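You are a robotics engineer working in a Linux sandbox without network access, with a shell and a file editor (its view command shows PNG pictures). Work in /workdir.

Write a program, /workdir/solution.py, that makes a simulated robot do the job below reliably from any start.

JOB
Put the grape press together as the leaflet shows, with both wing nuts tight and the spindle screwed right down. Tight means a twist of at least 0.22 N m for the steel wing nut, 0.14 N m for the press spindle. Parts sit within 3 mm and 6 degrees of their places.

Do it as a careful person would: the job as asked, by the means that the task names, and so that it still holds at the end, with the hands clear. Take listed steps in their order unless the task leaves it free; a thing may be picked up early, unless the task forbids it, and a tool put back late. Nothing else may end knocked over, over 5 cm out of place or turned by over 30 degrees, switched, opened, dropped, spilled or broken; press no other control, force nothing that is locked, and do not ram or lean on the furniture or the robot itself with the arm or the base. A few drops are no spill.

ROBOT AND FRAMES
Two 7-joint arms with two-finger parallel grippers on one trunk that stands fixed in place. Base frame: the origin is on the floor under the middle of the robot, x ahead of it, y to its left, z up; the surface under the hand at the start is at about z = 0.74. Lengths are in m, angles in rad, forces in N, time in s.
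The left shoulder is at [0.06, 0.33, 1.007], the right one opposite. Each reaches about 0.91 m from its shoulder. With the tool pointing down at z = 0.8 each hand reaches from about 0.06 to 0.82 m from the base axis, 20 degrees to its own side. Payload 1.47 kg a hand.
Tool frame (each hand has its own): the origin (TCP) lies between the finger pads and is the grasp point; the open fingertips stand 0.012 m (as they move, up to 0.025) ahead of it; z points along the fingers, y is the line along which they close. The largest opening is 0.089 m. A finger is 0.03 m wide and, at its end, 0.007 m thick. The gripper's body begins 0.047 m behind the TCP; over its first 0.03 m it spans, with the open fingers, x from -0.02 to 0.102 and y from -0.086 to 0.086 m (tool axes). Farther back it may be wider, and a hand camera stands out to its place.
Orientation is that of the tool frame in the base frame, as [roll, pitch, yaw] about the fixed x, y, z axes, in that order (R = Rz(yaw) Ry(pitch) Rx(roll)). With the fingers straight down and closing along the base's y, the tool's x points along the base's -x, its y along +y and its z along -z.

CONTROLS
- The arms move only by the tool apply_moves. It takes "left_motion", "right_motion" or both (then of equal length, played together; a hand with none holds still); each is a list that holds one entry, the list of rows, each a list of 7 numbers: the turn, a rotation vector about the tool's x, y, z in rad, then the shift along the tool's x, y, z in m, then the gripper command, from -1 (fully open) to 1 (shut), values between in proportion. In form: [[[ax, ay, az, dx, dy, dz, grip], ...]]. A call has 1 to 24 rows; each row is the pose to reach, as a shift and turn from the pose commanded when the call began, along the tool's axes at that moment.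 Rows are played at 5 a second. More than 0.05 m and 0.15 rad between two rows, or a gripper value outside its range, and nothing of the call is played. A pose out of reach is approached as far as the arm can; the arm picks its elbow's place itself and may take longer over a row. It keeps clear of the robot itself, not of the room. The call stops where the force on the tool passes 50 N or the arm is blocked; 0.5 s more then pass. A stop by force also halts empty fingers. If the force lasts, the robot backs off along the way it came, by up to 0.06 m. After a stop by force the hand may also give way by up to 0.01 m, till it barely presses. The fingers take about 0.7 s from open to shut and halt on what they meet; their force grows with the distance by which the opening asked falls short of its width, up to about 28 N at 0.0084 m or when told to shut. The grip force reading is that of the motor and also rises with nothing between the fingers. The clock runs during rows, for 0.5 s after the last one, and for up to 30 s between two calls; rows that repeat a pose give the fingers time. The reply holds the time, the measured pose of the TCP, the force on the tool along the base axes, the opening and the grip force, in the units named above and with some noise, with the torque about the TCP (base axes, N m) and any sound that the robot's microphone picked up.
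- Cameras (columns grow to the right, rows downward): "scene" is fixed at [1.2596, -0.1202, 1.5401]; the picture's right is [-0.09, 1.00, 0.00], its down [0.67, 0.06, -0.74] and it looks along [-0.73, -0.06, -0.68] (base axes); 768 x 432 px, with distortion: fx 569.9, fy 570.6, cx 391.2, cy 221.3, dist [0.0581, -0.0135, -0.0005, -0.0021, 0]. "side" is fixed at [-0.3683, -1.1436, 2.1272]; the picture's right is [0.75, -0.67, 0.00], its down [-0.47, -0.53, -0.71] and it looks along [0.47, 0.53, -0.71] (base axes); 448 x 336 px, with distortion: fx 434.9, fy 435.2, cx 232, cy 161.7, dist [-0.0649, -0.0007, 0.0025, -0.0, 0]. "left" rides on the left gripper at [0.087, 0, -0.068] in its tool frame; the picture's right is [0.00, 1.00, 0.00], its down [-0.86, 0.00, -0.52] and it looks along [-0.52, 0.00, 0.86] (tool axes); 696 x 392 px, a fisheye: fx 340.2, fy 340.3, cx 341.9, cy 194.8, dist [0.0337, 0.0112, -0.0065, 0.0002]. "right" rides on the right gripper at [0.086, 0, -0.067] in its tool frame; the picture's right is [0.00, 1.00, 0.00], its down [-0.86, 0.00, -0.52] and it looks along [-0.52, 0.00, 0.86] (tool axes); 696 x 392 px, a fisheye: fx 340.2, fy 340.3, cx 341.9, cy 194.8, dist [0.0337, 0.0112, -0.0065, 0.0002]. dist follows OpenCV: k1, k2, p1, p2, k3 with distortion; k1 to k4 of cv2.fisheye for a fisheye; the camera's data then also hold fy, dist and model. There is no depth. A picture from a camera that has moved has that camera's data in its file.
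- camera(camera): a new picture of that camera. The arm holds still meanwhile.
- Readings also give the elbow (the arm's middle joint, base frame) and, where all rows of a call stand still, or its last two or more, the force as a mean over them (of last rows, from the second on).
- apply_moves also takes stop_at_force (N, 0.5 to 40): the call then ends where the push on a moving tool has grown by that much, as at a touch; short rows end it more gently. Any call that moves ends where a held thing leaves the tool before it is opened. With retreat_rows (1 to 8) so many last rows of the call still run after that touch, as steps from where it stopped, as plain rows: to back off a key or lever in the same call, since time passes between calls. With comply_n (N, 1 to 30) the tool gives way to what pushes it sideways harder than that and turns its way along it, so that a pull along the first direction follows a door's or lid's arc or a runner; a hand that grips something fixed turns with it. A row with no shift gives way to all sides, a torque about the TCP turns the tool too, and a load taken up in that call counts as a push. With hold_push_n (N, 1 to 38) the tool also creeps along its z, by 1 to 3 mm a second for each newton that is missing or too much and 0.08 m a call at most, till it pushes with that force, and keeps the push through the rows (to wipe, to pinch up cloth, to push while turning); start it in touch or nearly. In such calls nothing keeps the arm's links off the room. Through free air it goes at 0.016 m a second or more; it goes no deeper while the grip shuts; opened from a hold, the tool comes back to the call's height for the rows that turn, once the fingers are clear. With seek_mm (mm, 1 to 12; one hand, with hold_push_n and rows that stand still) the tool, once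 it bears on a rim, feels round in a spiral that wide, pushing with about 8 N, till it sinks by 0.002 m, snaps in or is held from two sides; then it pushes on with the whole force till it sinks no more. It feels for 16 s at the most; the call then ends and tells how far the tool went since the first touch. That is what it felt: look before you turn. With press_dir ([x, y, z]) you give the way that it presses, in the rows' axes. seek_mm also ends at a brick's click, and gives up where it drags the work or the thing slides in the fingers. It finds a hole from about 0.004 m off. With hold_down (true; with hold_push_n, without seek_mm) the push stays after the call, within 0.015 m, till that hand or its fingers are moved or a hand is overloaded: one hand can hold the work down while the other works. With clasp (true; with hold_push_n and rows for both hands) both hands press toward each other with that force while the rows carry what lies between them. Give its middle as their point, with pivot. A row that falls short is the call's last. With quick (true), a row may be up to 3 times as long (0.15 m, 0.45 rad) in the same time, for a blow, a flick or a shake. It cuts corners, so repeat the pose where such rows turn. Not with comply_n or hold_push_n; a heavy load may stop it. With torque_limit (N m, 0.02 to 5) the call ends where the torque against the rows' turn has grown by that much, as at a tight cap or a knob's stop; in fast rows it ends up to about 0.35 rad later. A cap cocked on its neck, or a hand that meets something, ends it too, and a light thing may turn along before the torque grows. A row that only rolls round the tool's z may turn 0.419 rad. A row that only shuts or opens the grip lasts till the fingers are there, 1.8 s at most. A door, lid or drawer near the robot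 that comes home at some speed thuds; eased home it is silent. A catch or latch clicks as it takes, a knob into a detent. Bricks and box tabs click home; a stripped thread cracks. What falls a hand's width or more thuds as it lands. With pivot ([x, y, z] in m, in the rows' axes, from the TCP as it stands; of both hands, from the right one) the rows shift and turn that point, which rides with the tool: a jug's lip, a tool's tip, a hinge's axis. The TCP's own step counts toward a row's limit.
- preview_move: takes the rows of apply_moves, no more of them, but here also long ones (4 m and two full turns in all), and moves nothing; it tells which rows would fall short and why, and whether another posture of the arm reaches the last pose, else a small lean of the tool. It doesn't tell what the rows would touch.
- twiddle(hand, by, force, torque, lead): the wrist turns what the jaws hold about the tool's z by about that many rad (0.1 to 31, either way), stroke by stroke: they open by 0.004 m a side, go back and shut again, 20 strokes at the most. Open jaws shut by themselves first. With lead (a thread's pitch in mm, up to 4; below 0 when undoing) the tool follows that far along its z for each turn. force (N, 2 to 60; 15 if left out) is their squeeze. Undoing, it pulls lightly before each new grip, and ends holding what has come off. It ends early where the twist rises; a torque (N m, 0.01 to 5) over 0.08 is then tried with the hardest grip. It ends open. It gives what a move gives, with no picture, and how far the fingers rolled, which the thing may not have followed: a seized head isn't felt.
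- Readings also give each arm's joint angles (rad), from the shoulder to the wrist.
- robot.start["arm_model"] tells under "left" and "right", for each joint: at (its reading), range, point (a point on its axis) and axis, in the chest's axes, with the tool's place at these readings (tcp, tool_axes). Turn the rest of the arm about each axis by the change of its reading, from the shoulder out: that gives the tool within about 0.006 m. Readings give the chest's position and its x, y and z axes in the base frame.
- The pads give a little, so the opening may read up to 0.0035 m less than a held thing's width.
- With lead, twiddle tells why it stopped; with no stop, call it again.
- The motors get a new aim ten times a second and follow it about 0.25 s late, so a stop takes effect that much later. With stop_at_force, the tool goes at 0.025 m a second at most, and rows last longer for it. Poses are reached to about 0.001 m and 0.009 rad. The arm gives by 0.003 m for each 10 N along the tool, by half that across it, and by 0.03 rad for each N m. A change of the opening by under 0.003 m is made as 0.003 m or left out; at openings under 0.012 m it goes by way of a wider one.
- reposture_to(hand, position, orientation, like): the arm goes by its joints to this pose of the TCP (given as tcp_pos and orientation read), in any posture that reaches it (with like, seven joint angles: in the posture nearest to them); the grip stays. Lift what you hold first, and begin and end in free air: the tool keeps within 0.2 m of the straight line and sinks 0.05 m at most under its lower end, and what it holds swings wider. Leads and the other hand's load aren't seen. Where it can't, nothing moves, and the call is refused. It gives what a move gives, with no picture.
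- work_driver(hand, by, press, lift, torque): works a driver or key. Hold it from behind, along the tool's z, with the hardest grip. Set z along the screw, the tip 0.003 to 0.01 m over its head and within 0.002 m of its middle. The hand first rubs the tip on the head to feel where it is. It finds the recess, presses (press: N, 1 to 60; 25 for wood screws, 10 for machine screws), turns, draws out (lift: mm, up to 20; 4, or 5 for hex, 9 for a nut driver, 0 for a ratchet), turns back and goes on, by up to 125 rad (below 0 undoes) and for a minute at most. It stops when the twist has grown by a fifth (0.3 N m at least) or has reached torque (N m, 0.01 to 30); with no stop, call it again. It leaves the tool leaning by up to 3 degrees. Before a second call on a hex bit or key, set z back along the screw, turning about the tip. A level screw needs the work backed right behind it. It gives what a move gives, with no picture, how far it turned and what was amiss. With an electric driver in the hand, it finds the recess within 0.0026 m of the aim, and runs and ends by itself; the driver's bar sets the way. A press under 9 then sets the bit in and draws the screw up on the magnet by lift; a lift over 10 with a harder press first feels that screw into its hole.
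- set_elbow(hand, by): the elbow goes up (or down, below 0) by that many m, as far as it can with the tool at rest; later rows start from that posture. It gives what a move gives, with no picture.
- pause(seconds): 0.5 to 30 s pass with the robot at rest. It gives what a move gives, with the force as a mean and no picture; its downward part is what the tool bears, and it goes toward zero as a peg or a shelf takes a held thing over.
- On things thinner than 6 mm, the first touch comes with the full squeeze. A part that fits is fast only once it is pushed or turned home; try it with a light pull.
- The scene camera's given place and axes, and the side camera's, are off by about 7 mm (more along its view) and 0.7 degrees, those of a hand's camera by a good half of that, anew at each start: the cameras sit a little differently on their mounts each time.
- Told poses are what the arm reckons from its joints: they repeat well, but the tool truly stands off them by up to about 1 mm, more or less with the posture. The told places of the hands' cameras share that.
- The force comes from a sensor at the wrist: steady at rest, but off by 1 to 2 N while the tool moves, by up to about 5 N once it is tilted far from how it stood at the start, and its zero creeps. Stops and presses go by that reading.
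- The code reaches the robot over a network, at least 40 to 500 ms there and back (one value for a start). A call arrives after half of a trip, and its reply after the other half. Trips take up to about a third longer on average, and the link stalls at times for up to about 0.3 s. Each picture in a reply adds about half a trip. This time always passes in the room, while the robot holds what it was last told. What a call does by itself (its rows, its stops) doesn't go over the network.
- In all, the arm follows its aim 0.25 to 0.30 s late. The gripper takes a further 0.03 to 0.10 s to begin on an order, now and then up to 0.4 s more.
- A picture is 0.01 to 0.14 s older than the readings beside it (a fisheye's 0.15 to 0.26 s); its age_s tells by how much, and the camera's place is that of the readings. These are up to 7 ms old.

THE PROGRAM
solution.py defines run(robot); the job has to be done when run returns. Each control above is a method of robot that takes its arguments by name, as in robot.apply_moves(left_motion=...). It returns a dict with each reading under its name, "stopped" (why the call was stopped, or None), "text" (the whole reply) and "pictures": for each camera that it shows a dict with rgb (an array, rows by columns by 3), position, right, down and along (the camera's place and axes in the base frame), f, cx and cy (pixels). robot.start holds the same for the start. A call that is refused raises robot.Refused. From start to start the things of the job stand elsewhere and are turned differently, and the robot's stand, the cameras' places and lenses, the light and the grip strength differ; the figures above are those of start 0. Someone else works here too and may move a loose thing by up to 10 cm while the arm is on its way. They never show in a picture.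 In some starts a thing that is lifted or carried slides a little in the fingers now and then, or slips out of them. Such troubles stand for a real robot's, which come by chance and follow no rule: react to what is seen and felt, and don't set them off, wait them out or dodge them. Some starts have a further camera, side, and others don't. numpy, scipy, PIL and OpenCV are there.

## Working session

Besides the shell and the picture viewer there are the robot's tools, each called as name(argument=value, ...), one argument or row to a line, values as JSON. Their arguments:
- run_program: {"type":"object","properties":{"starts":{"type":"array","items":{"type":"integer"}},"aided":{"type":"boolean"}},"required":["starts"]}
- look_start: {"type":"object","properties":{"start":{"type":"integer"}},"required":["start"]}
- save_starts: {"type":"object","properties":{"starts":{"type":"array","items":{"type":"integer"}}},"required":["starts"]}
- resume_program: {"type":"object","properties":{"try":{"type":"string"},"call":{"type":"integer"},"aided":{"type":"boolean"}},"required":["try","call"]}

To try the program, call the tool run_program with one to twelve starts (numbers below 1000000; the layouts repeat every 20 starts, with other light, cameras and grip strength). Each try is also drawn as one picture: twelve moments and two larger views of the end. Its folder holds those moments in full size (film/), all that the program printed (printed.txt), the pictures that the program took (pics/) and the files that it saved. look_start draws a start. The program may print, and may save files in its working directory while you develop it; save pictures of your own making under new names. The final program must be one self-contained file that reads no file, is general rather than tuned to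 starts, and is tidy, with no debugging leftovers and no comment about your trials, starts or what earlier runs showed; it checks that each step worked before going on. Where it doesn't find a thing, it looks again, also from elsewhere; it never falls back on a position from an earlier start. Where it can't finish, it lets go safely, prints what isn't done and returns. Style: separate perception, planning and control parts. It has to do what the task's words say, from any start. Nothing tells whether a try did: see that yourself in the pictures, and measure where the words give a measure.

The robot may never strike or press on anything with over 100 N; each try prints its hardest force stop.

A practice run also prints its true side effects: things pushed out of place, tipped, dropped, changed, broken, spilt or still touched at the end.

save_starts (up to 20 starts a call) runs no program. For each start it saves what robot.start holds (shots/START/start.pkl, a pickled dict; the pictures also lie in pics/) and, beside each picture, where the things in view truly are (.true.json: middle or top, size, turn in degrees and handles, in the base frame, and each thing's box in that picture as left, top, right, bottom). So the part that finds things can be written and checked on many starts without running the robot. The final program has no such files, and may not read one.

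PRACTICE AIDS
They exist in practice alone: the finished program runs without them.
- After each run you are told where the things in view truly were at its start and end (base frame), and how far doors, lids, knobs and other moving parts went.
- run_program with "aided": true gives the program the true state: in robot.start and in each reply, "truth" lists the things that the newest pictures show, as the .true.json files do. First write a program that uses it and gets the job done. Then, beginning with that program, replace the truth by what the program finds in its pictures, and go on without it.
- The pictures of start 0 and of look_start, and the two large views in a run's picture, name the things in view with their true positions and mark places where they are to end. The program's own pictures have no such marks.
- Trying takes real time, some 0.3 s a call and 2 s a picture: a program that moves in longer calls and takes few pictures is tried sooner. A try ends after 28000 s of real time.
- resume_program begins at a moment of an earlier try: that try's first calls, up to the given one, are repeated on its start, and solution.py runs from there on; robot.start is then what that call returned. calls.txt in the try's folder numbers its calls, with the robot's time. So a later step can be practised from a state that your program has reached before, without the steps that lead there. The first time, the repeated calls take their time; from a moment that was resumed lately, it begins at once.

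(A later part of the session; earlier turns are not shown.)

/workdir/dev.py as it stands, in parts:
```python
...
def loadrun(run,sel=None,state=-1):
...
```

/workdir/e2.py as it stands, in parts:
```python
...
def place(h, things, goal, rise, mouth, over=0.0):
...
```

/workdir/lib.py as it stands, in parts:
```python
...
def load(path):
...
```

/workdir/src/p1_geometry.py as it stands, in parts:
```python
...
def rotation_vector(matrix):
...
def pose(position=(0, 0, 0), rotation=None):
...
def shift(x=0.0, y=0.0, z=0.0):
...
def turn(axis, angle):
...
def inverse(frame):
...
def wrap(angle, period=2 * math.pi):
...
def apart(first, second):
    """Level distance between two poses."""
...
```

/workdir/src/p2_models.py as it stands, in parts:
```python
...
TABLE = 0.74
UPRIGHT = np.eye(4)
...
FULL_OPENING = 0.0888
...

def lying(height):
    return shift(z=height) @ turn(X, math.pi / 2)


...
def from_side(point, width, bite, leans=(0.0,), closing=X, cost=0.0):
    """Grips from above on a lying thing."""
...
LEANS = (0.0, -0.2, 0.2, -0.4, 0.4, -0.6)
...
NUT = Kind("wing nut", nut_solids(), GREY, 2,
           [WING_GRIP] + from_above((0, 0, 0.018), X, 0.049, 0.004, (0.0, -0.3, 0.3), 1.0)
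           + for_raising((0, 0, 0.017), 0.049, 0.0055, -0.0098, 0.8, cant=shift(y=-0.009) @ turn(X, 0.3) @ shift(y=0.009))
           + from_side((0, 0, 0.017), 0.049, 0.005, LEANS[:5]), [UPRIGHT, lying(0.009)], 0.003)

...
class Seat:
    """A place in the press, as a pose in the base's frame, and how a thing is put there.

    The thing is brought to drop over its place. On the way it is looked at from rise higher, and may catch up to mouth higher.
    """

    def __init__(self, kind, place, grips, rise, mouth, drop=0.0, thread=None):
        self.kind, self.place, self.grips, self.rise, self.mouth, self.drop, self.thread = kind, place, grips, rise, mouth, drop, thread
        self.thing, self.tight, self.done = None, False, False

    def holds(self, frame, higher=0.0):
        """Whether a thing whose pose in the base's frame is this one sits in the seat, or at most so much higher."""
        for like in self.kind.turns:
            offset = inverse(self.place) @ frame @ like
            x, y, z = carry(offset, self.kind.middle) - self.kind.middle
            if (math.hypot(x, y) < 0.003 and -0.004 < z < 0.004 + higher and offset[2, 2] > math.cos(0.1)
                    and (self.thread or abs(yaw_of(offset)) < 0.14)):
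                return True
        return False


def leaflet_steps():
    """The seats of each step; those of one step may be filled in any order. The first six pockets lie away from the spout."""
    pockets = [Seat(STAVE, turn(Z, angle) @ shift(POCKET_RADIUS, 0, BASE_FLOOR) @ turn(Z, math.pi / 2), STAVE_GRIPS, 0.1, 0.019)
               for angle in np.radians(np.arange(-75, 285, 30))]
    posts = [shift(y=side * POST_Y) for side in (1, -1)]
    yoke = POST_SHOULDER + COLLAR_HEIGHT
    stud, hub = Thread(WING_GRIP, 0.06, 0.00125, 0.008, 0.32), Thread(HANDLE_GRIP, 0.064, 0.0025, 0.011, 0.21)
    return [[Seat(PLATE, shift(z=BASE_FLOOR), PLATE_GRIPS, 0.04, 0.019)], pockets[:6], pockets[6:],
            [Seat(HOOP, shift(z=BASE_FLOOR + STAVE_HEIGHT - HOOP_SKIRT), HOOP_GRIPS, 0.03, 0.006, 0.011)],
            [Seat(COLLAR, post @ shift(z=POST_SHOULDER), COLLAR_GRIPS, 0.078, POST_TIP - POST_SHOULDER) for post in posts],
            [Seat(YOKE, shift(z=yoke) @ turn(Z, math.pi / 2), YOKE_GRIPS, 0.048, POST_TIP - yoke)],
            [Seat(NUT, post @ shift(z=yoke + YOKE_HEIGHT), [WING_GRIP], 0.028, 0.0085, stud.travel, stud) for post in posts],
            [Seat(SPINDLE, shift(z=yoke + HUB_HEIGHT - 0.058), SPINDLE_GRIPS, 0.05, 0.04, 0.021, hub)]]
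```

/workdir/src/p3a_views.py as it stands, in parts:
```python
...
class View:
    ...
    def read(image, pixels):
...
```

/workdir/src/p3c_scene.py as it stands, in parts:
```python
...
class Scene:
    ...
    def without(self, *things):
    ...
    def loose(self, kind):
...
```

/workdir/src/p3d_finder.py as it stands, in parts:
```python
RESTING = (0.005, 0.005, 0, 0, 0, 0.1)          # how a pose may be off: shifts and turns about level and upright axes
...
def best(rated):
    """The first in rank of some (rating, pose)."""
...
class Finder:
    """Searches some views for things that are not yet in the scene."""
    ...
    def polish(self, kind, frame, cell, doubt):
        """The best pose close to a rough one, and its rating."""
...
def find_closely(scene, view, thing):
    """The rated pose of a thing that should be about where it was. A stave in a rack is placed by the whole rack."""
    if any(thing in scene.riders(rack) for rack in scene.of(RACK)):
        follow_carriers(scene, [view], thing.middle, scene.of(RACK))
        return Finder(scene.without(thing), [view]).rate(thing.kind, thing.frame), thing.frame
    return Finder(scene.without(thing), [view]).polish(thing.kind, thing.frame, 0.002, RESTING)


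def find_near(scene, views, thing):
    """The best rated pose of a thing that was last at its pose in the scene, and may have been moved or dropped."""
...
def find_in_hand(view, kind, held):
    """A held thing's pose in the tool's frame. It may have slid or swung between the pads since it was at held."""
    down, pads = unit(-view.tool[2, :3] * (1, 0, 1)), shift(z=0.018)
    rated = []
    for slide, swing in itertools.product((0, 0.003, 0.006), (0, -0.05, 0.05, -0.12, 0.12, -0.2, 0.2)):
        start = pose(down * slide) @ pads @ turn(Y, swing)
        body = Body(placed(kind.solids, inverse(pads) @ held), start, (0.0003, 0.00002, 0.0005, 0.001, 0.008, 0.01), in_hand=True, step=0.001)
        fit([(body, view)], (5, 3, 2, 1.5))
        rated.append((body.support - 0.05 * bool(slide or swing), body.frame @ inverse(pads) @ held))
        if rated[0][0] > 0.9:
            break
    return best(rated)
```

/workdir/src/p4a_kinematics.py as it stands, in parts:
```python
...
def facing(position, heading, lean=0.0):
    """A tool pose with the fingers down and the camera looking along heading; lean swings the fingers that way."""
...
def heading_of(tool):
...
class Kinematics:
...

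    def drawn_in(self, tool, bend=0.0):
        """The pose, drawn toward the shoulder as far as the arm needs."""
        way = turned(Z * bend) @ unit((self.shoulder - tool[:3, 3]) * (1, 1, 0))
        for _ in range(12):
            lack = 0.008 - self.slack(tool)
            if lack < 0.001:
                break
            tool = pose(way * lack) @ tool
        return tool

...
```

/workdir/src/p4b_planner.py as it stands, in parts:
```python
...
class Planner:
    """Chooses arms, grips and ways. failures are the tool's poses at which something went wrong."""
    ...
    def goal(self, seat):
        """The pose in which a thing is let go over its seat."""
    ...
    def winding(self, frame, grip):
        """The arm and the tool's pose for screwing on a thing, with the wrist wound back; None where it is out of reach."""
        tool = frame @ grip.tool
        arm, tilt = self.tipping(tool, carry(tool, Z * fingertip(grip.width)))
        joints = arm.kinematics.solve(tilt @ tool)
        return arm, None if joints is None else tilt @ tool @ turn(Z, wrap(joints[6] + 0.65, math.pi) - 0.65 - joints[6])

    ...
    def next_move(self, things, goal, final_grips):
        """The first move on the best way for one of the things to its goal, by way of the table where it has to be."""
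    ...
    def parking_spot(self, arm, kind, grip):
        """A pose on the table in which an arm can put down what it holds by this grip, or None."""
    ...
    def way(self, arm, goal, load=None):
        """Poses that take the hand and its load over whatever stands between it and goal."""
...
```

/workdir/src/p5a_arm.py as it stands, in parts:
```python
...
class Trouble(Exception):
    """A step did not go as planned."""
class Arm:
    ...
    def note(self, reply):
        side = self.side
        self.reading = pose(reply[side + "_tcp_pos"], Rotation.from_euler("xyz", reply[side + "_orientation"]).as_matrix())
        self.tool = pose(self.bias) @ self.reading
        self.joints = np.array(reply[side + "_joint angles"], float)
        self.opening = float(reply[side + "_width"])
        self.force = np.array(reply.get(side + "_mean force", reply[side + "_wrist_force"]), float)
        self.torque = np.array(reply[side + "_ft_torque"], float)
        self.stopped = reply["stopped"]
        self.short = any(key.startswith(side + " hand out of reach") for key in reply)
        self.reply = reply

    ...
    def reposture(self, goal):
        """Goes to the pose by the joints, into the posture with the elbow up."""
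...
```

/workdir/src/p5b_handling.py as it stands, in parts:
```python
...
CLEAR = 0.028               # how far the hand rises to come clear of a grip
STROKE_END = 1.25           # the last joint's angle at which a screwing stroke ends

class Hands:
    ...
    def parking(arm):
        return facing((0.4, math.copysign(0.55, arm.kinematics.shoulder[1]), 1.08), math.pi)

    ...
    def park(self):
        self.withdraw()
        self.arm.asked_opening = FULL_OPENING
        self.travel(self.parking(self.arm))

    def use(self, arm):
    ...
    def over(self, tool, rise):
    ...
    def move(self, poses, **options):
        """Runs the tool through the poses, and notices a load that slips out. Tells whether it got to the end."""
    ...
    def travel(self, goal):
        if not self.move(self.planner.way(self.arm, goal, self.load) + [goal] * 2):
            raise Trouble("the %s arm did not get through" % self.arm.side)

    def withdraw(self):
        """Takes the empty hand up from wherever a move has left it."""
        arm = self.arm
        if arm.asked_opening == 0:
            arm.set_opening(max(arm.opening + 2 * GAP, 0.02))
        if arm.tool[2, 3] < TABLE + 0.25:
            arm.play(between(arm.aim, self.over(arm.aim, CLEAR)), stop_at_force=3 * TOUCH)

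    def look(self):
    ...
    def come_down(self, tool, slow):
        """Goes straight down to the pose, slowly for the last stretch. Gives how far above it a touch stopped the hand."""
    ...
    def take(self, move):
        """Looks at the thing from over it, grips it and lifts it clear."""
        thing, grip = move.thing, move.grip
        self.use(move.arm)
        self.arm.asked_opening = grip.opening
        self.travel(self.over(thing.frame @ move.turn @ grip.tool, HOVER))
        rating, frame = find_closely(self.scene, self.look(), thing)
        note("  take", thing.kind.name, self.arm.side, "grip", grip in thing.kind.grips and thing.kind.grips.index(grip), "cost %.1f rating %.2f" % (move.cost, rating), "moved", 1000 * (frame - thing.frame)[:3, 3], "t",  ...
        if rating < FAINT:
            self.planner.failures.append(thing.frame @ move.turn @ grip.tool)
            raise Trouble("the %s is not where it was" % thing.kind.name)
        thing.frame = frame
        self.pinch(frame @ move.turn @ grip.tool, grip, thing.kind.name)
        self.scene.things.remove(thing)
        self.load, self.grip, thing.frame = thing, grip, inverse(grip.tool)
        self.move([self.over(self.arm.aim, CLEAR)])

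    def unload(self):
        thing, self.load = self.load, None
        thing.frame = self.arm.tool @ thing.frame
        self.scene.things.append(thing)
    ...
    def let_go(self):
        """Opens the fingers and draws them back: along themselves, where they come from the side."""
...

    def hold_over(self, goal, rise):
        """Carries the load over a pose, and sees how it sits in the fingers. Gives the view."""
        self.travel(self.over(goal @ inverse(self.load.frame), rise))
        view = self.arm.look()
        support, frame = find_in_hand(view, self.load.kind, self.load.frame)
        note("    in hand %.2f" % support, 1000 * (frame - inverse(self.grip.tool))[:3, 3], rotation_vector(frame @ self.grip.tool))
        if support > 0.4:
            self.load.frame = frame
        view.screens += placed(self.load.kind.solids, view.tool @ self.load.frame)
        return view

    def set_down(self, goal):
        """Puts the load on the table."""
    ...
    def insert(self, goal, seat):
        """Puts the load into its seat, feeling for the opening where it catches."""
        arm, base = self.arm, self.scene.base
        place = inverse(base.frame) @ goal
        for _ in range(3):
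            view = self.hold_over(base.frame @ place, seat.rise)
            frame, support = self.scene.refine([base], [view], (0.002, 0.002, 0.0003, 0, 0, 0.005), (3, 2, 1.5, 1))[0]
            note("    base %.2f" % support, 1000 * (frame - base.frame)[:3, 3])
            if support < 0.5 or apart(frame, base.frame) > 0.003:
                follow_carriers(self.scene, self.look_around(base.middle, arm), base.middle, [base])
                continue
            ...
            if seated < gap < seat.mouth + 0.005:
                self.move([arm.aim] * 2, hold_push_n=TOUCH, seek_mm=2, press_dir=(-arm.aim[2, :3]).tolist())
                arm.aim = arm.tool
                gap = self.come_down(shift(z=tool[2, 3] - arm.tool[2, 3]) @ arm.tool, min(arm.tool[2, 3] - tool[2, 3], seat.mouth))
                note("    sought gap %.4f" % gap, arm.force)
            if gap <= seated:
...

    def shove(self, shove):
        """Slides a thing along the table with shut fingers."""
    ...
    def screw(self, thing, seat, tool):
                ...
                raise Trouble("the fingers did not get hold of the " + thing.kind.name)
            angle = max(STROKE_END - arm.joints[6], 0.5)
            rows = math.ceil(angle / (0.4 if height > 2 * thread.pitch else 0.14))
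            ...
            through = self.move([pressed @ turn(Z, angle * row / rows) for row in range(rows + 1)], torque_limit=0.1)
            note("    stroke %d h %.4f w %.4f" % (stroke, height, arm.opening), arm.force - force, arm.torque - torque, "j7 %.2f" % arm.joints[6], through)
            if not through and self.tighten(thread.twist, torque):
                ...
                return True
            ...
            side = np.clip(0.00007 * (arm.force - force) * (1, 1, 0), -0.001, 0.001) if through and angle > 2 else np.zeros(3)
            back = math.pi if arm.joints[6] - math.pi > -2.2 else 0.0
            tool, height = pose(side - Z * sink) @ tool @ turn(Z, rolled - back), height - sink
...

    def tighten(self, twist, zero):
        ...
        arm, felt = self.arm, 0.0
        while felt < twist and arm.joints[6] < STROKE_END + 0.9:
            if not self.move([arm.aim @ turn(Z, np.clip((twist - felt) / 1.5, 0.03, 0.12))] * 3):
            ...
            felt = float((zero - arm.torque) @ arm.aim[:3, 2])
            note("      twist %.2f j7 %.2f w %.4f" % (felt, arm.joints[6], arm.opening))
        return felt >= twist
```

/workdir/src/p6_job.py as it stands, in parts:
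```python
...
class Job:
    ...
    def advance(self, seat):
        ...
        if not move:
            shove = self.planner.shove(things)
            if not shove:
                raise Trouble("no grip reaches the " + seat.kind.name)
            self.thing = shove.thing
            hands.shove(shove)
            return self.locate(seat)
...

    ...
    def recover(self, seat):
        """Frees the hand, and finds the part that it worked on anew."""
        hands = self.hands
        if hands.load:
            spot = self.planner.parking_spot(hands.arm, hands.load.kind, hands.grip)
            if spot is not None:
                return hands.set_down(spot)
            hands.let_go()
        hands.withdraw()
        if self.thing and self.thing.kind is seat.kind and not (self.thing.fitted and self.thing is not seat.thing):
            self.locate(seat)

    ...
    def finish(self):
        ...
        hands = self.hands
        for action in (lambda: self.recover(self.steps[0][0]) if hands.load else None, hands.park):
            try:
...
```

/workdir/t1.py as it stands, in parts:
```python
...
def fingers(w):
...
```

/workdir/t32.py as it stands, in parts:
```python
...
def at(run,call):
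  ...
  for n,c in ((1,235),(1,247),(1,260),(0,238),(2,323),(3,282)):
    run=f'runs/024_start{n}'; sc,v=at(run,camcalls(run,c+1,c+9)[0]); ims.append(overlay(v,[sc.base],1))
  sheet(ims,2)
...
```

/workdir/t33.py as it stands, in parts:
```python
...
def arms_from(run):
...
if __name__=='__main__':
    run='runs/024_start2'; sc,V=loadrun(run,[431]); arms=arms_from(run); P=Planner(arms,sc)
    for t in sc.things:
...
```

View /workdir/v/a.png

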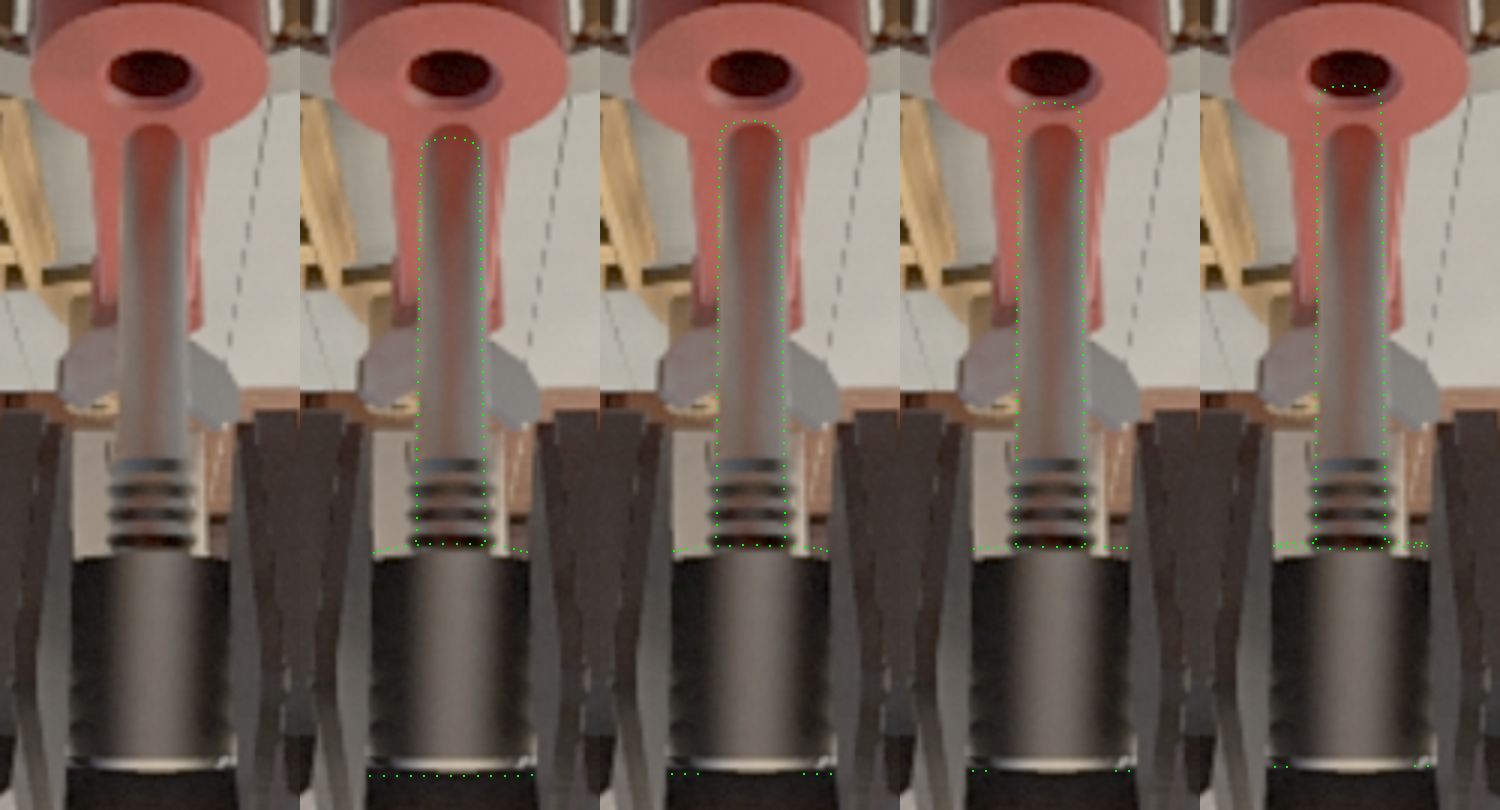

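```bash
cd /workdir && cp -r src /tmp/src_024 && python3 - <<'EOF'
import re
def sub(f,a,b,n=1):
    s=open('src/'+f).read(); assert s.count(a)>=1,(f,a); assert n!=1 or s.count(a)==1,(f,a,s.count(a)); open('src/'+f,'w').write(s.replace(a,b))
# models
sub('p2_models.py','''def lying(height):
    return shift(z=height) @ turn(X, math.pi / 2)''','''def lying(height, dip=0.0):
    return shift(z=height) @ turn(X, math.pi / 2 + dip)''')
sub('p2_models.py','''+ from_side((0, 0, 0.017), 0.049, 0.005, LEANS[:5]), [UPRIGHT, lying(0.009)], 0.003)''',
 '''+ from_side((0, 0, 0.017), 0.049, 0.0045, (0.0, -0.25, 0.25, -0.49, 0.49)), [UPRIGHT, lying(0.009), lying(0.0138, 0.49)], 0.003)''')
sub('p2_models.py','''    The thing is brought to drop over its place. On the way it is looked at from rise higher, and may catch up to mouth higher.
    """

    def __init__(self, kind, place, grips, rise, mouth, drop=0.0, thread=None):
        self.kind, self.place, self.grips, self.rise, self.mouth, self.drop, self.thread = kind, place, grips, rise, mouth, drop, thread
''','''    The thing is brought to drop over its place. On the way it is looked at from rise higher, and may catch up to mouth higher;
    the opening is then felt for within seek_mm.
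    """

    def __init__(self, kind, place, grips, rise, mouth, drop=0.0, thread=None, seek_mm=2):
        self.kind, self.place, self.grips, self.rise, self.mouth, self.drop = kind, place, grips, rise, mouth, drop
        self.thread, self.seek_mm = thread, seek_mm
''')
sub('p2_models.py','SPINDLE_GRIPS, 0.05, 0.04, 0.021, hub)','SPINDLE_GRIPS, 0.05, 0.04, 0.021, hub, 4)')
# finder
sub('p3d_finder.py','''    return Finder(scene.without(thing), [view]).polish(thing.kind, thing.frame, 0.002, RESTING)''',
'''    finder, pivot = Finder(scene.without(thing), [view]), pose(thing.middle)
    yaws = (0, -0.35, 0.35) if thing.kind.symmetry < 4 and thing.kind.girth < 0.03 else (0,)
    return best(finder.polish(thing.kind, pivot @ turn(Z, yaw) @ inverse(pivot) @ thing.frame, 0.002, RESTING) for yaw in yaws)''')
sub('p3d_finder.py','''rated.append((body.support - 0.05 * bool(slide or swing), body''','''rated.append((body.support - 0.03 * bool(slide or swing) - 0.2 * abs(swing), body''')
# kinematics / planner / arm
sub('p4a_kinematics.py','''    def drawn_in(self''','''    def roll(self, joints):
        """How far the last joint is turned about the tool's z."""
        return self.sense * joints[6]

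    def cramped(self, joints):
        return min(np.min(joints - self.range[:, 0]), np.min(self.range[:, 1] - joints)) < 0.2

    def drawn_in(self''')
sub('p4b_planner.py','''        return arm, None if joints is None else tilt @ tool @ turn(Z, wrap(joints[6] + 0.65, math.pi) - 0.65 - joints[6])''',
'''        if joints is None:
            return arm, None
        beyond = arm.kinematics.roll(joints) + 0.65
        return arm, tilt @ tool @ turn(Z, wrap(beyond, math.pi) - beyond)''')
sub('p5a_arm.py','''        self.joints = np.array(reply[side + "_joint angles"], float)
''','''        self.joints = np.array(reply[side + "_joint angles"], float)
        self.roll = self.kinematics.roll(self.joints)
''')
f='p5b_handling.py'
sub(f,'''STROKE_END = 1.25           # the last joint's angle at which a screwing stroke ends''','''STROKE_END = 1.25           # the wrist's roll at which a screwing stroke ends
ALOFT = TABLE + 0.34        # the tool's height at which the arm may go by its joints''')
sub(f,'''arm.kinematics.shoulder[1]), 1.08), math.pi)''','''arm.kinematics.shoulder[1]), ALOFT), math.pi)''')
sub(f,'''        self.withdraw()
        self.arm.asked_opening = FULL_OPENING
        self.travel(self.parking(self.arm))
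''','''        """Takes the hand up and aside, and sets the arm into its plain posture."""
        arm = self.arm
        if arm.tool[2, 3] < ALOFT - 0.01:
            aloft = arm.kinematics.drawn_in(facing((*arm.tool[:2, 3], ALOFT), heading_of(arm.tool)))
            if not self.move(self.planner.way(arm, aloft, self.load)) and arm.tool[2, 3] < ALOFT - 0.08:
                raise Trouble("the %s arm does not come up" % arm.side)
        arm.reposture(self.parking(arm))
''')
sub(f,'''        if not self.move(self.planner.way(self.arm, goal, self.load) + [goal] * 2):
            raise Trouble("the %s arm did not get through" % self.arm.side)
''','''        """Goes to a pose over whatever is in the way; by way of the parking place if the arm has twisted itself."""
        arm = self.arm
        if arm.kinematics.cramped(arm.joints) or (abs(arm.joints[2]) > 1.1 and not self.load):
            note("    re-park", arm.side, arm.joints)
            self.park()
        if not self.move(self.planner.way(arm, goal, self.load) + [goal] * 2):
            raise Trouble("the %s arm did not get through" % arm.side)
''')
sub(f,'''        self.move([self.over(self.arm.aim, CLEAR)])

    def unload''','''        self.move([self.over(self.arm.aim, CLEAR)])
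        if thing.kind.shanks:
            self.see_load()

    def unload''')
sub(f,'''    def hold_over(self, goal, rise):
        """Carries the load over a pose, and sees how it sits in the fingers. Gives the view."""
        self.travel(self.over(goal @ inverse(self.load.frame), rise))
        view = self.arm.look()
''','''    def hold_over(self, goal, rise):
        self.travel(self.over(goal @ inverse(self.load.frame), rise))
        return self.see_load()

    def see_load(self):
        """Sees how the load sits in the fingers. Gives the view."""
        view = self.arm.look()
''')
sub(f,'''        for _ in range(3):
            view = self.hold_over''','''        for enough in (0.65, 0.45, 0.45):
            view = self.hold_over''')
sub(f,'if support < 0.5 or apart','if support < enough or apart')
sub(f,'seek_mm=2,','seek_mm=seat.seek_mm,')
sub(f,'''                arm.aim = arm.tool
                gap = self.come_down(shift(z=tool[2, 3] - arm.tool[2, 3]) @ arm.tool, min(arm.tool[2, 3] - tool[2, 3], seat.mouth))
''','''                arm.aim, gap = arm.tool, arm.tool[2, 3] - tool[2, 3]
                if gap > 0.002:
                    gap = self.come_down(shift(z=-gap) @ arm.tool, min(gap, seat.mouth))
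''')
sub(f,'angle = max(STROKE_END - arm.joints[6], 0.5)','angle = max(STROKE_END - arm.roll, 0.5)')
sub(f,'"j7 %.2f" % arm.joints[6], through','"j7 %.2f" % arm.roll, through')
sub(f,'back = math.pi if arm.joints[6] - math.pi > -2.2 else 0.0','back = math.pi if arm.roll - math.pi > -2.2 else 0.0')
sub(f,'while felt < twist and arm.joints[6] < STROKE_END + 0.9','while felt < twist and arm.roll < STROKE_END + 0.9')
sub(f,'(felt, arm.joints[6], arm.opening)','(felt, arm.roll, arm.opening)')
f='p6_job.py'
sub(f,'''            shove = self.planner.shove(things)
            if not shove:
                raise Trouble("no grip reaches the " + seat.kind.name)
            self.thing = shove.thing
''','''            shove = self.planner.shove(things)
            self.thing = shove.thing if shove else things[0]
            if not shove:
                raise Trouble("no grip reaches the " + seat.kind.name)
''')
sub(f,'''        for action in (lambda: self.recover(self.steps[0][0]) if hands.load else None, hands.park):''','''        for action in (hands.free, hands.park):''')
sub(f,'''        hands = self.hands
        if hands.load:
            spot = self.planner.parking_spot(hands.arm, hands.load.kind, hands.grip)
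            if spot is not None:
                return hands.set_down(spot)
            hands.let_go()
        hands.withdraw()
        if self.thing''','''        self.hands.free()
        if self.thing''')
f='p5b_handling.py'
sub(f,'''    def withdraw(self):
        """Takes the empty hand up from wherever a move has left it."""
        arm = self.arm
        if arm.asked_opening == 0:
''','''    def free(self):
        """Puts down what the hand holds, and takes it up from wherever a move has left it."""
        arm = self.arm
        if self.load:
            spot = self.planner.parking_spot(arm, self.load.kind, self.grip)
            return self.let_go() if spot is None else self.set_down(spot)
        if arm.asked_opening == 0:
''')
EOF
grep -n "withdraw" src/*.py; python3 - <<'EOF'
import pickle
st=pickle.load(open('/workdir/shots/0/start.pkl','rb')); print(st['arm_model']['left']['range'])
EOF
cat > t38.py <<'EOF'
from t32 import *
from t33 import arms_from
for n,c in ((0,431),(0,448),(2,323),(3,421),(3,282),(2,302),(2,313),(2,285)):
    run=f'runs/024_start{n}'; sc,v=at(run,c); t=min(sc.loose(NUT),key=lambda t:apart(t.frame,v.tool)); r,f=find_closely(sc,v,t); print(n,c,'%.2f'%r,1000*(f-t.frame)[:3,3],rotation_vector(f@inverse(t.frame)))
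run='runs/024_start2'; sc,V=loadrun(run,[295,297,299]); nut=sc.loose(NUT)[0]; t0=time.time(); r,f=find_near(sc,V,nut); print(r,f[:3,3],f[2,:3],time.time()-t0); nut.frame=f
P=Planner(arms_from(run),sc); seat=leaflet_steps()[6][1]
for i in range(5):
    t0=time.time(); m=P.next_move([nut],P.goal(seat),seat.grips); print(m.arm.side,NUT.grips.index(m.grip),m.cost,m.goal[:3,3],m.goal[2,:3],time.time()-t0); nut.frame=m.goal
    if m.final: break
EOF
python3 t38.py
```

```text
[[-3.05433, 3.05433], [-2.02458, 2.05949], [-3.05433, 3.05433], [-0.05236, 3.15905], [-3.05433, 3.05433], [-1.65806, 3.10669], [-3.05433, 3.05433]]
0 431 0.55 [-0.7169 -0.7989 -0.    ] [-0.     -0.      0.3138]
0 448 0.64 [-0.421 -1.146 -0.   ] [-0.     -0.     -0.0008]
2 323 0.55 [-0.7248  0.4353 -0.    ] [-0.     0.     0.311]
3 421 0.61 [ 0.2971 -1.0979 -0.    ] [-0.      0.     -0.2927]
3 282 0.60 [-1.6273  0.8843  0.    ] [-0.     -0.      0.0078]
2 302 0.37 [ 0.1764 -0.161  -0.    ] [-0.     -0.     -0.0127]
2 313 0.69 [-2.981   0.1039 -0.    ] [ 0.      0.     -0.0062]
2 285 0.57 [ 1.8697  0.3477 -0.    ] [-0.     -0.     -0.0436]
0.44045332596144 [ 0.4758 -0.3085  0.7538] [ 0.      0.8823 -0.4706] 5.283435583114624
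right 14 11.30989611494414 [ 0.6791 -0.4009  0.749 ] [0. 1. 0.] 1.368567943572998
right 4 6.134437677760744 [ 0.47 -0.31  0.74] [0. 0. 1.] 1.5150728225708008
right 0 0.00033189931479267085 [ 0.6247 -0.3056  0.904 ] [ 0. -0.  1.] 0.036160945892333984
```

```bash
cd /workdir && python3 build.py dev && (timeout 550 python3 dry.py 1 > /tmp/d1 2>&1 &) ; timeout 550 python3 dry.py 4; sleep 20; cat /tmp/d1; grep -c re-park /tmp/dry1/notes.txt; grep TROUBLE /tmp/dry[14]/notes.txt
```

```text
2092 lines
The press is put together.
sim 682.7999999999994 cpu 28.563880681991577
The press is put together.
sim 737.4999999999992 cpu 31.192058563232422
0
```

run_program(
  starts=[12,13,14,15],
)

```text
start 12: the program ran to its end; ended at 1911 s after 806 calls; force stops 0; side effects: none; picture: runs/025_start12/film.png
truly, at the start (base frame, m): oak stave middle [0.399, 0.269, 0.796], turned -88.0 degrees; oak stave middle [0.4, 0.221, 0.796], turned -88.0 degrees; oak stave middle [0.402, 0.173, 0.796], turned -88.0 degrees; oak stave middle [0.458, 0.271, 0.796], turned -88.0 degrees; oak stave middle [0.46, 0.223, 0.796], turned -88.0 degrees; oak stave middle [0.462, 0.175, 0.796], turned -88.0 degrees; oak stave middle [0.373, -0.26, 0.796], turned -105.0 degrees; oak stave middle [0.36, -0.307, 0.796], turned -105.0 degrees; oak stave middle [0.348, -0.353, 0.796], turned -105.0 degrees; oak stave middle [0.431, -0.276, 0.796], turned -105.0 degrees; oak stave middle [0.418, -0.322, 0.796], turned -105.0 degrees; oak stave middle [0.406, -0.369, 0.796], turned -105.0 degrees; pressing plate middle [0.516, 0.376, 0.773], turned -73.0 degrees; basket hoop middle [0.583, 0.189, 0.748], turned 9.0 degrees; press yoke middle [0.364, -0.018, 0.751],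 turned -92.0 degrees; brass collar middle [0.353, -0.178, 0.755], turned 10.0 degrees
truly, at the end (base frame, m): oak stave middle [0.509, 0.006, 0.812], turned -165.0 degrees; oak stave middle [0.581, -0.064, 0.812], turned -104.0 degrees; oak stave middle [0.581, -0.034, 0.812], turned -76.0 degrees; oak stave middle [0.51, -0.106, 0.812], turned 165.0 degrees; oak stave middle [0.566, -0.09, 0.812], turned -135.0 degrees; oak stave middle [0.54, 0.006, 0.812], turned -15.0 degrees; oak stave middle [0.565, -0.009, 0.812], turned -45.0 degrees; oak stave middle [0.484, -0.009, 0.812], turned -134.0 degrees; oak stave middle [0.469, -0.065, 0.812], turned -75.0 degrees; oak stave middle [0.54, -0.106, 0.812], turned -165.0 degrees; oak stave middle [0.469, -0.035, 0.812], turned -105.0 degrees; oak stave middle [0.484, -0.091, 0.812], turned -45.0 degrees; pressing plate middle [0.525, -0.05, 0.803], turned -124.0 degrees; basket hoop middle [0.525, -0.05, 0.849], turned -50.0 degrees; press yoke middle [0.525, -0.049, 0.891], turned -90.0 degrees; brass collar middle [0.525, 0.056, 0.865], turned 32.0 degrees
Trouble: the spindle slipped out of the fingers
Trouble: the spindle slipped out of the fingers
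Giving up: the spindle could not be fitted
Not done: 1 x spindle

start 13: the program ran to its end; ended at 2321 s after 1000 calls; force stops 0; side effects: none; picture: runs/025_start13/film.png
truly, at the start (base frame, m): oak stave middle [0.432, 0.258, 0.796], turned -101.0 degrees; oak stave middle [0.423, 0.211, 0.796], turned -101.0 degrees; oak stave middle [0.414, 0.164, 0.796], turned -101.0 degrees; oak stave middle [0.491, 0.247, 0.796], turned -101.0 degrees; oak stave middle [0.482, 0.2, 0.796], turned -101.0 degrees; oak stave middle [0.472, 0.153, 0.796], turned -101.0 degrees; oak stave middle [0.443, -0.234, 0.796], turned -109.0 degrees; oak stave middle [0.428, -0.279, 0.796], turned -109.0 degrees; oak stave middle [0.412, -0.325, 0.796], turned -109.0 degrees; oak stave middle [0.5, -0.253, 0.796], turned -109.0 degrees; oak stave middle [0.485, -0.299, 0.796], turned -109.0 degrees; oak stave middle [0.469, -0.344, 0.796], turned -109.0 degrees; pressing plate middle [0.547, 0.384, 0.773], turned -159.0 degrees; basket hoop middle [0.611, 0.186, 0.748], turned -91.0 degrees; press yoke middle [0.397, -0.042, 0.751], turned -83.0 degrees; brass collar middle [0.566, -0.25, 0.755], turned 82.0 degrees
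truly, at the end (base frame, m): oak stave middle [0.56, 0.006, 0.812], turned -165.0 degrees; oak stave middle [0.631, -0.065, 0.812], turned -106.0 degrees; oak stave middle [0.616, -0.009, 0.812], turned -45.0 degrees; oak stave middle [0.56, -0.106, 0.812], turned 165.0 degrees; oak stave middle [0.616, -0.091, 0.812], turned -135.0 degrees; oak stave middle [0.59, 0.006, 0.812], turned 165.0 degrees; oak stave middle [0.631, -0.035, 0.812], turned -74.0 degrees; oak stave middle [0.534, -0.009, 0.812], turned -134.0 degrees; oak stave middle [0.534, -0.091, 0.812], turned 135.0 degrees; oak stave middle [0.59, -0.106, 0.812], turned -165.0 degrees; oak stave middle [0.519, -0.035, 0.812], turned -105.0 degrees; oak stave middle [0.519, -0.065, 0.812], turned -74.0 degrees; pressing plate middle [0.575, -0.05, 0.803], turned 159.0 degrees; basket hoop middle [0.575, -0.05, 0.849], turned -82.0 degrees; press yoke middle [0.576, -0.05, 0.891], turned -90.0 degrees; brass collar middle [0.576, 0.056, 0.865], turned 119.0 degrees
Trouble: the stave is not seen in its place
Trouble: the yoke slipped out of the fingers
Trouble: the wrist does not turn on
Trouble: the fingers did not get hold of the spindle
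Trouble: the fingers did not get hold of the spindle
Trouble: the fingers did not get hold of the spindle
Trouble: the spindle is not seen on its thread
Giving up: the spindle could not be fitted
Not done: 1 x spindle

start 14: the program ran to its end; ended at 2262 s after 1058 calls; force stops 0; side effects: none; picture: runs/025_start14/film.png
truly, at the start (base frame, m): oak stave middle [0.446, 0.068, 0.796], turned -78.0 degrees; oak stave middle [0.456, 0.021, 0.796], turned -78.0 degrees; oak stave middle [0.466, -0.026, 0.796], turned -78.0 degrees; oak stave middle [0.505, 0.08, 0.796], turned -78.0 degrees; oak stave middle [0.515, 0.033, 0.796], turned -78.0 degrees; oak stave middle [0.525, -0.014, 0.796], turned -78.0 degrees; oak stave middle [0.562, -0.41, 0.796], turned -103.0 degrees; oak stave middle [0.551, -0.456, 0.796], turned -103.0 degrees; oak stave middle [0.54, -0.503, 0.796], turned -103.0 degrees; oak stave middle [0.62, -0.423, 0.796], turned -103.0 degrees; oak stave middle [0.61, -0.47, 0.796], turned -103.0 degrees; oak stave middle [0.599, -0.516, 0.796], turned -103.0 degrees; pressing plate middle [0.491, 0.211, 0.773], turned -109.0 degrees; basket hoop middle [0.788, 0.13, 0.748], turned -4.0 degrees; press yoke middle [0.445, -0.223, 0.751], turned -91.0 degrees; brass collar middle [0.696, -0.67, 0.755], turned 134.0 degrees
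truly, at the end (base frame, m): oak stave middle [0.68, -0.185, 0.812], turned 105.0 degrees; oak stave middle [0.665, -0.159, 0.812], turned 135.0 degrees; oak stave middle [0.64, -0.144, 0.812], turned 165.0 degrees; oak stave middle [0.68, -0.215, 0.812], turned -106.0 degrees; oak stave middle [0.665, -0.241, 0.812], turned -135.0 degrees; oak stave middle [0.639, -0.256, 0.812], turned -165.0 degrees; oak stave middle [0.584, -0.159, 0.812], turned -135.0 degrees; oak stave middle [0.583, -0.24, 0.812], turned -45.0 degrees; oak stave middle [0.609, -0.256, 0.812], turned -15.0 degrees; oak stave middle [0.568, -0.215, 0.812], turned -74.0 degrees; oak stave middle [0.568, -0.184, 0.812], turned 75.0 degrees; oak stave middle [0.609, -0.144, 0.812], turned 15.0 degrees; pressing plate middle [0.624, -0.2, 0.803], turned -145.0 degrees; basket hoop middle [0.624, -0.199, 0.849], turned -59.0 degrees; press yoke middle [0.624, -0.2, 0.891], turned -91.0 degrees; brass collar middle [0.625, -0.306, 0.865], turned 119.0 degrees
Trouble: the spindle is not seen on its thread
Giving up: the spindle could not be fitted
Not done: 1 x spindle

start 15: the program ran to its end; ended at 2079 s after 902 calls; force stops 0; side effects: none; picture: runs/025_start15/film.png
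truly, at the start (base frame, m): oak stave middle [0.532, 0.232, 0.796], turned -96.0 degrees; oak stave middle [0.527, 0.184, 0.796], turned -96.0 degrees; oak stave middle [0.522, 0.136, 0.796], turned -96.0 degrees; oak stave middle [0.592, 0.226, 0.796], turned -96.0 degrees; oak stave middle [0.587, 0.178, 0.796], turned -96.0 degrees; oak stave middle [0.582, 0.13, 0.796], turned -96.0 degrees; oak stave middle [0.529, -0.27, 0.796], turned -99.0 degrees; oak stave middle [0.522, -0.317, 0.796], turned -99.0 degrees; oak stave middle [0.515, -0.365, 0.796], turned -99.0 degrees; oak stave middle [0.588, -0.279, 0.796], turned -99.0 degrees; oak stave middle [0.581, -0.326, 0.796], turned -99.0 degrees; oak stave middle [0.574, -0.374, 0.796], turned -99.0 degrees; pressing plate middle [0.796, 0.39, 0.773], turned 76.0 degrees; basket hoop middle [0.708, 0.125, 0.748], turned -1.0 degrees; press yoke middle [0.51, -0.101, 0.751], turned -90.0 degrees; brass collar middle [0.731, -0.252, 0.755], turned -4.0 degrees
truly, at the end (base frame, m): oak stave middle [0.66, -0.156, 0.812], turned 165.0 degrees; oak stave middle [0.716, -0.059, 0.812], turned 135.0 degrees; oak stave middle [0.731, -0.115, 0.812], turned -105.0 degrees; oak stave middle [0.619, -0.115, 0.812], turned -74.0 degrees; oak stave middle [0.634, -0.141, 0.812], turned 135.0 degrees; oak stave middle [0.66, -0.044, 0.812], turned -165.0 degrees; oak stave middle [0.69, -0.044, 0.812], turned 165.0 degrees; oak stave middle [0.69, -0.156, 0.812], turned -166.0 degrees; oak stave middle [0.619, -0.085, 0.812], turned -105.0 degrees; oak stave middle [0.716, -0.141, 0.812], turned -134.0 degrees; oak stave middle [0.634, -0.059, 0.812], turned -134.0 degrees; oak stave middle [0.731, -0.084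, 0.812], turned -75.0 degrees; pressing plate middle [0.675, -0.099, 0.803], turned 47.0 degrees; basket hoop middle [0.675, -0.1, 0.849], turned -39.0 degrees; press yoke middle [0.675, -0.1, 0.891], turned -90.0 degrees; brass collar middle [0.676, -0.206, 0.865], turned 19.0 degrees
Trouble: the collar is not where it was
Trouble: the spindle is not seen in its place
Trouble: the spindle is not seen on its thread
Trouble: the spindle is not seen on its thread
Trouble: the spindle is not seen on its thread
Giving up: the spindle could not be fitted
Not done: 1 x spindle
```

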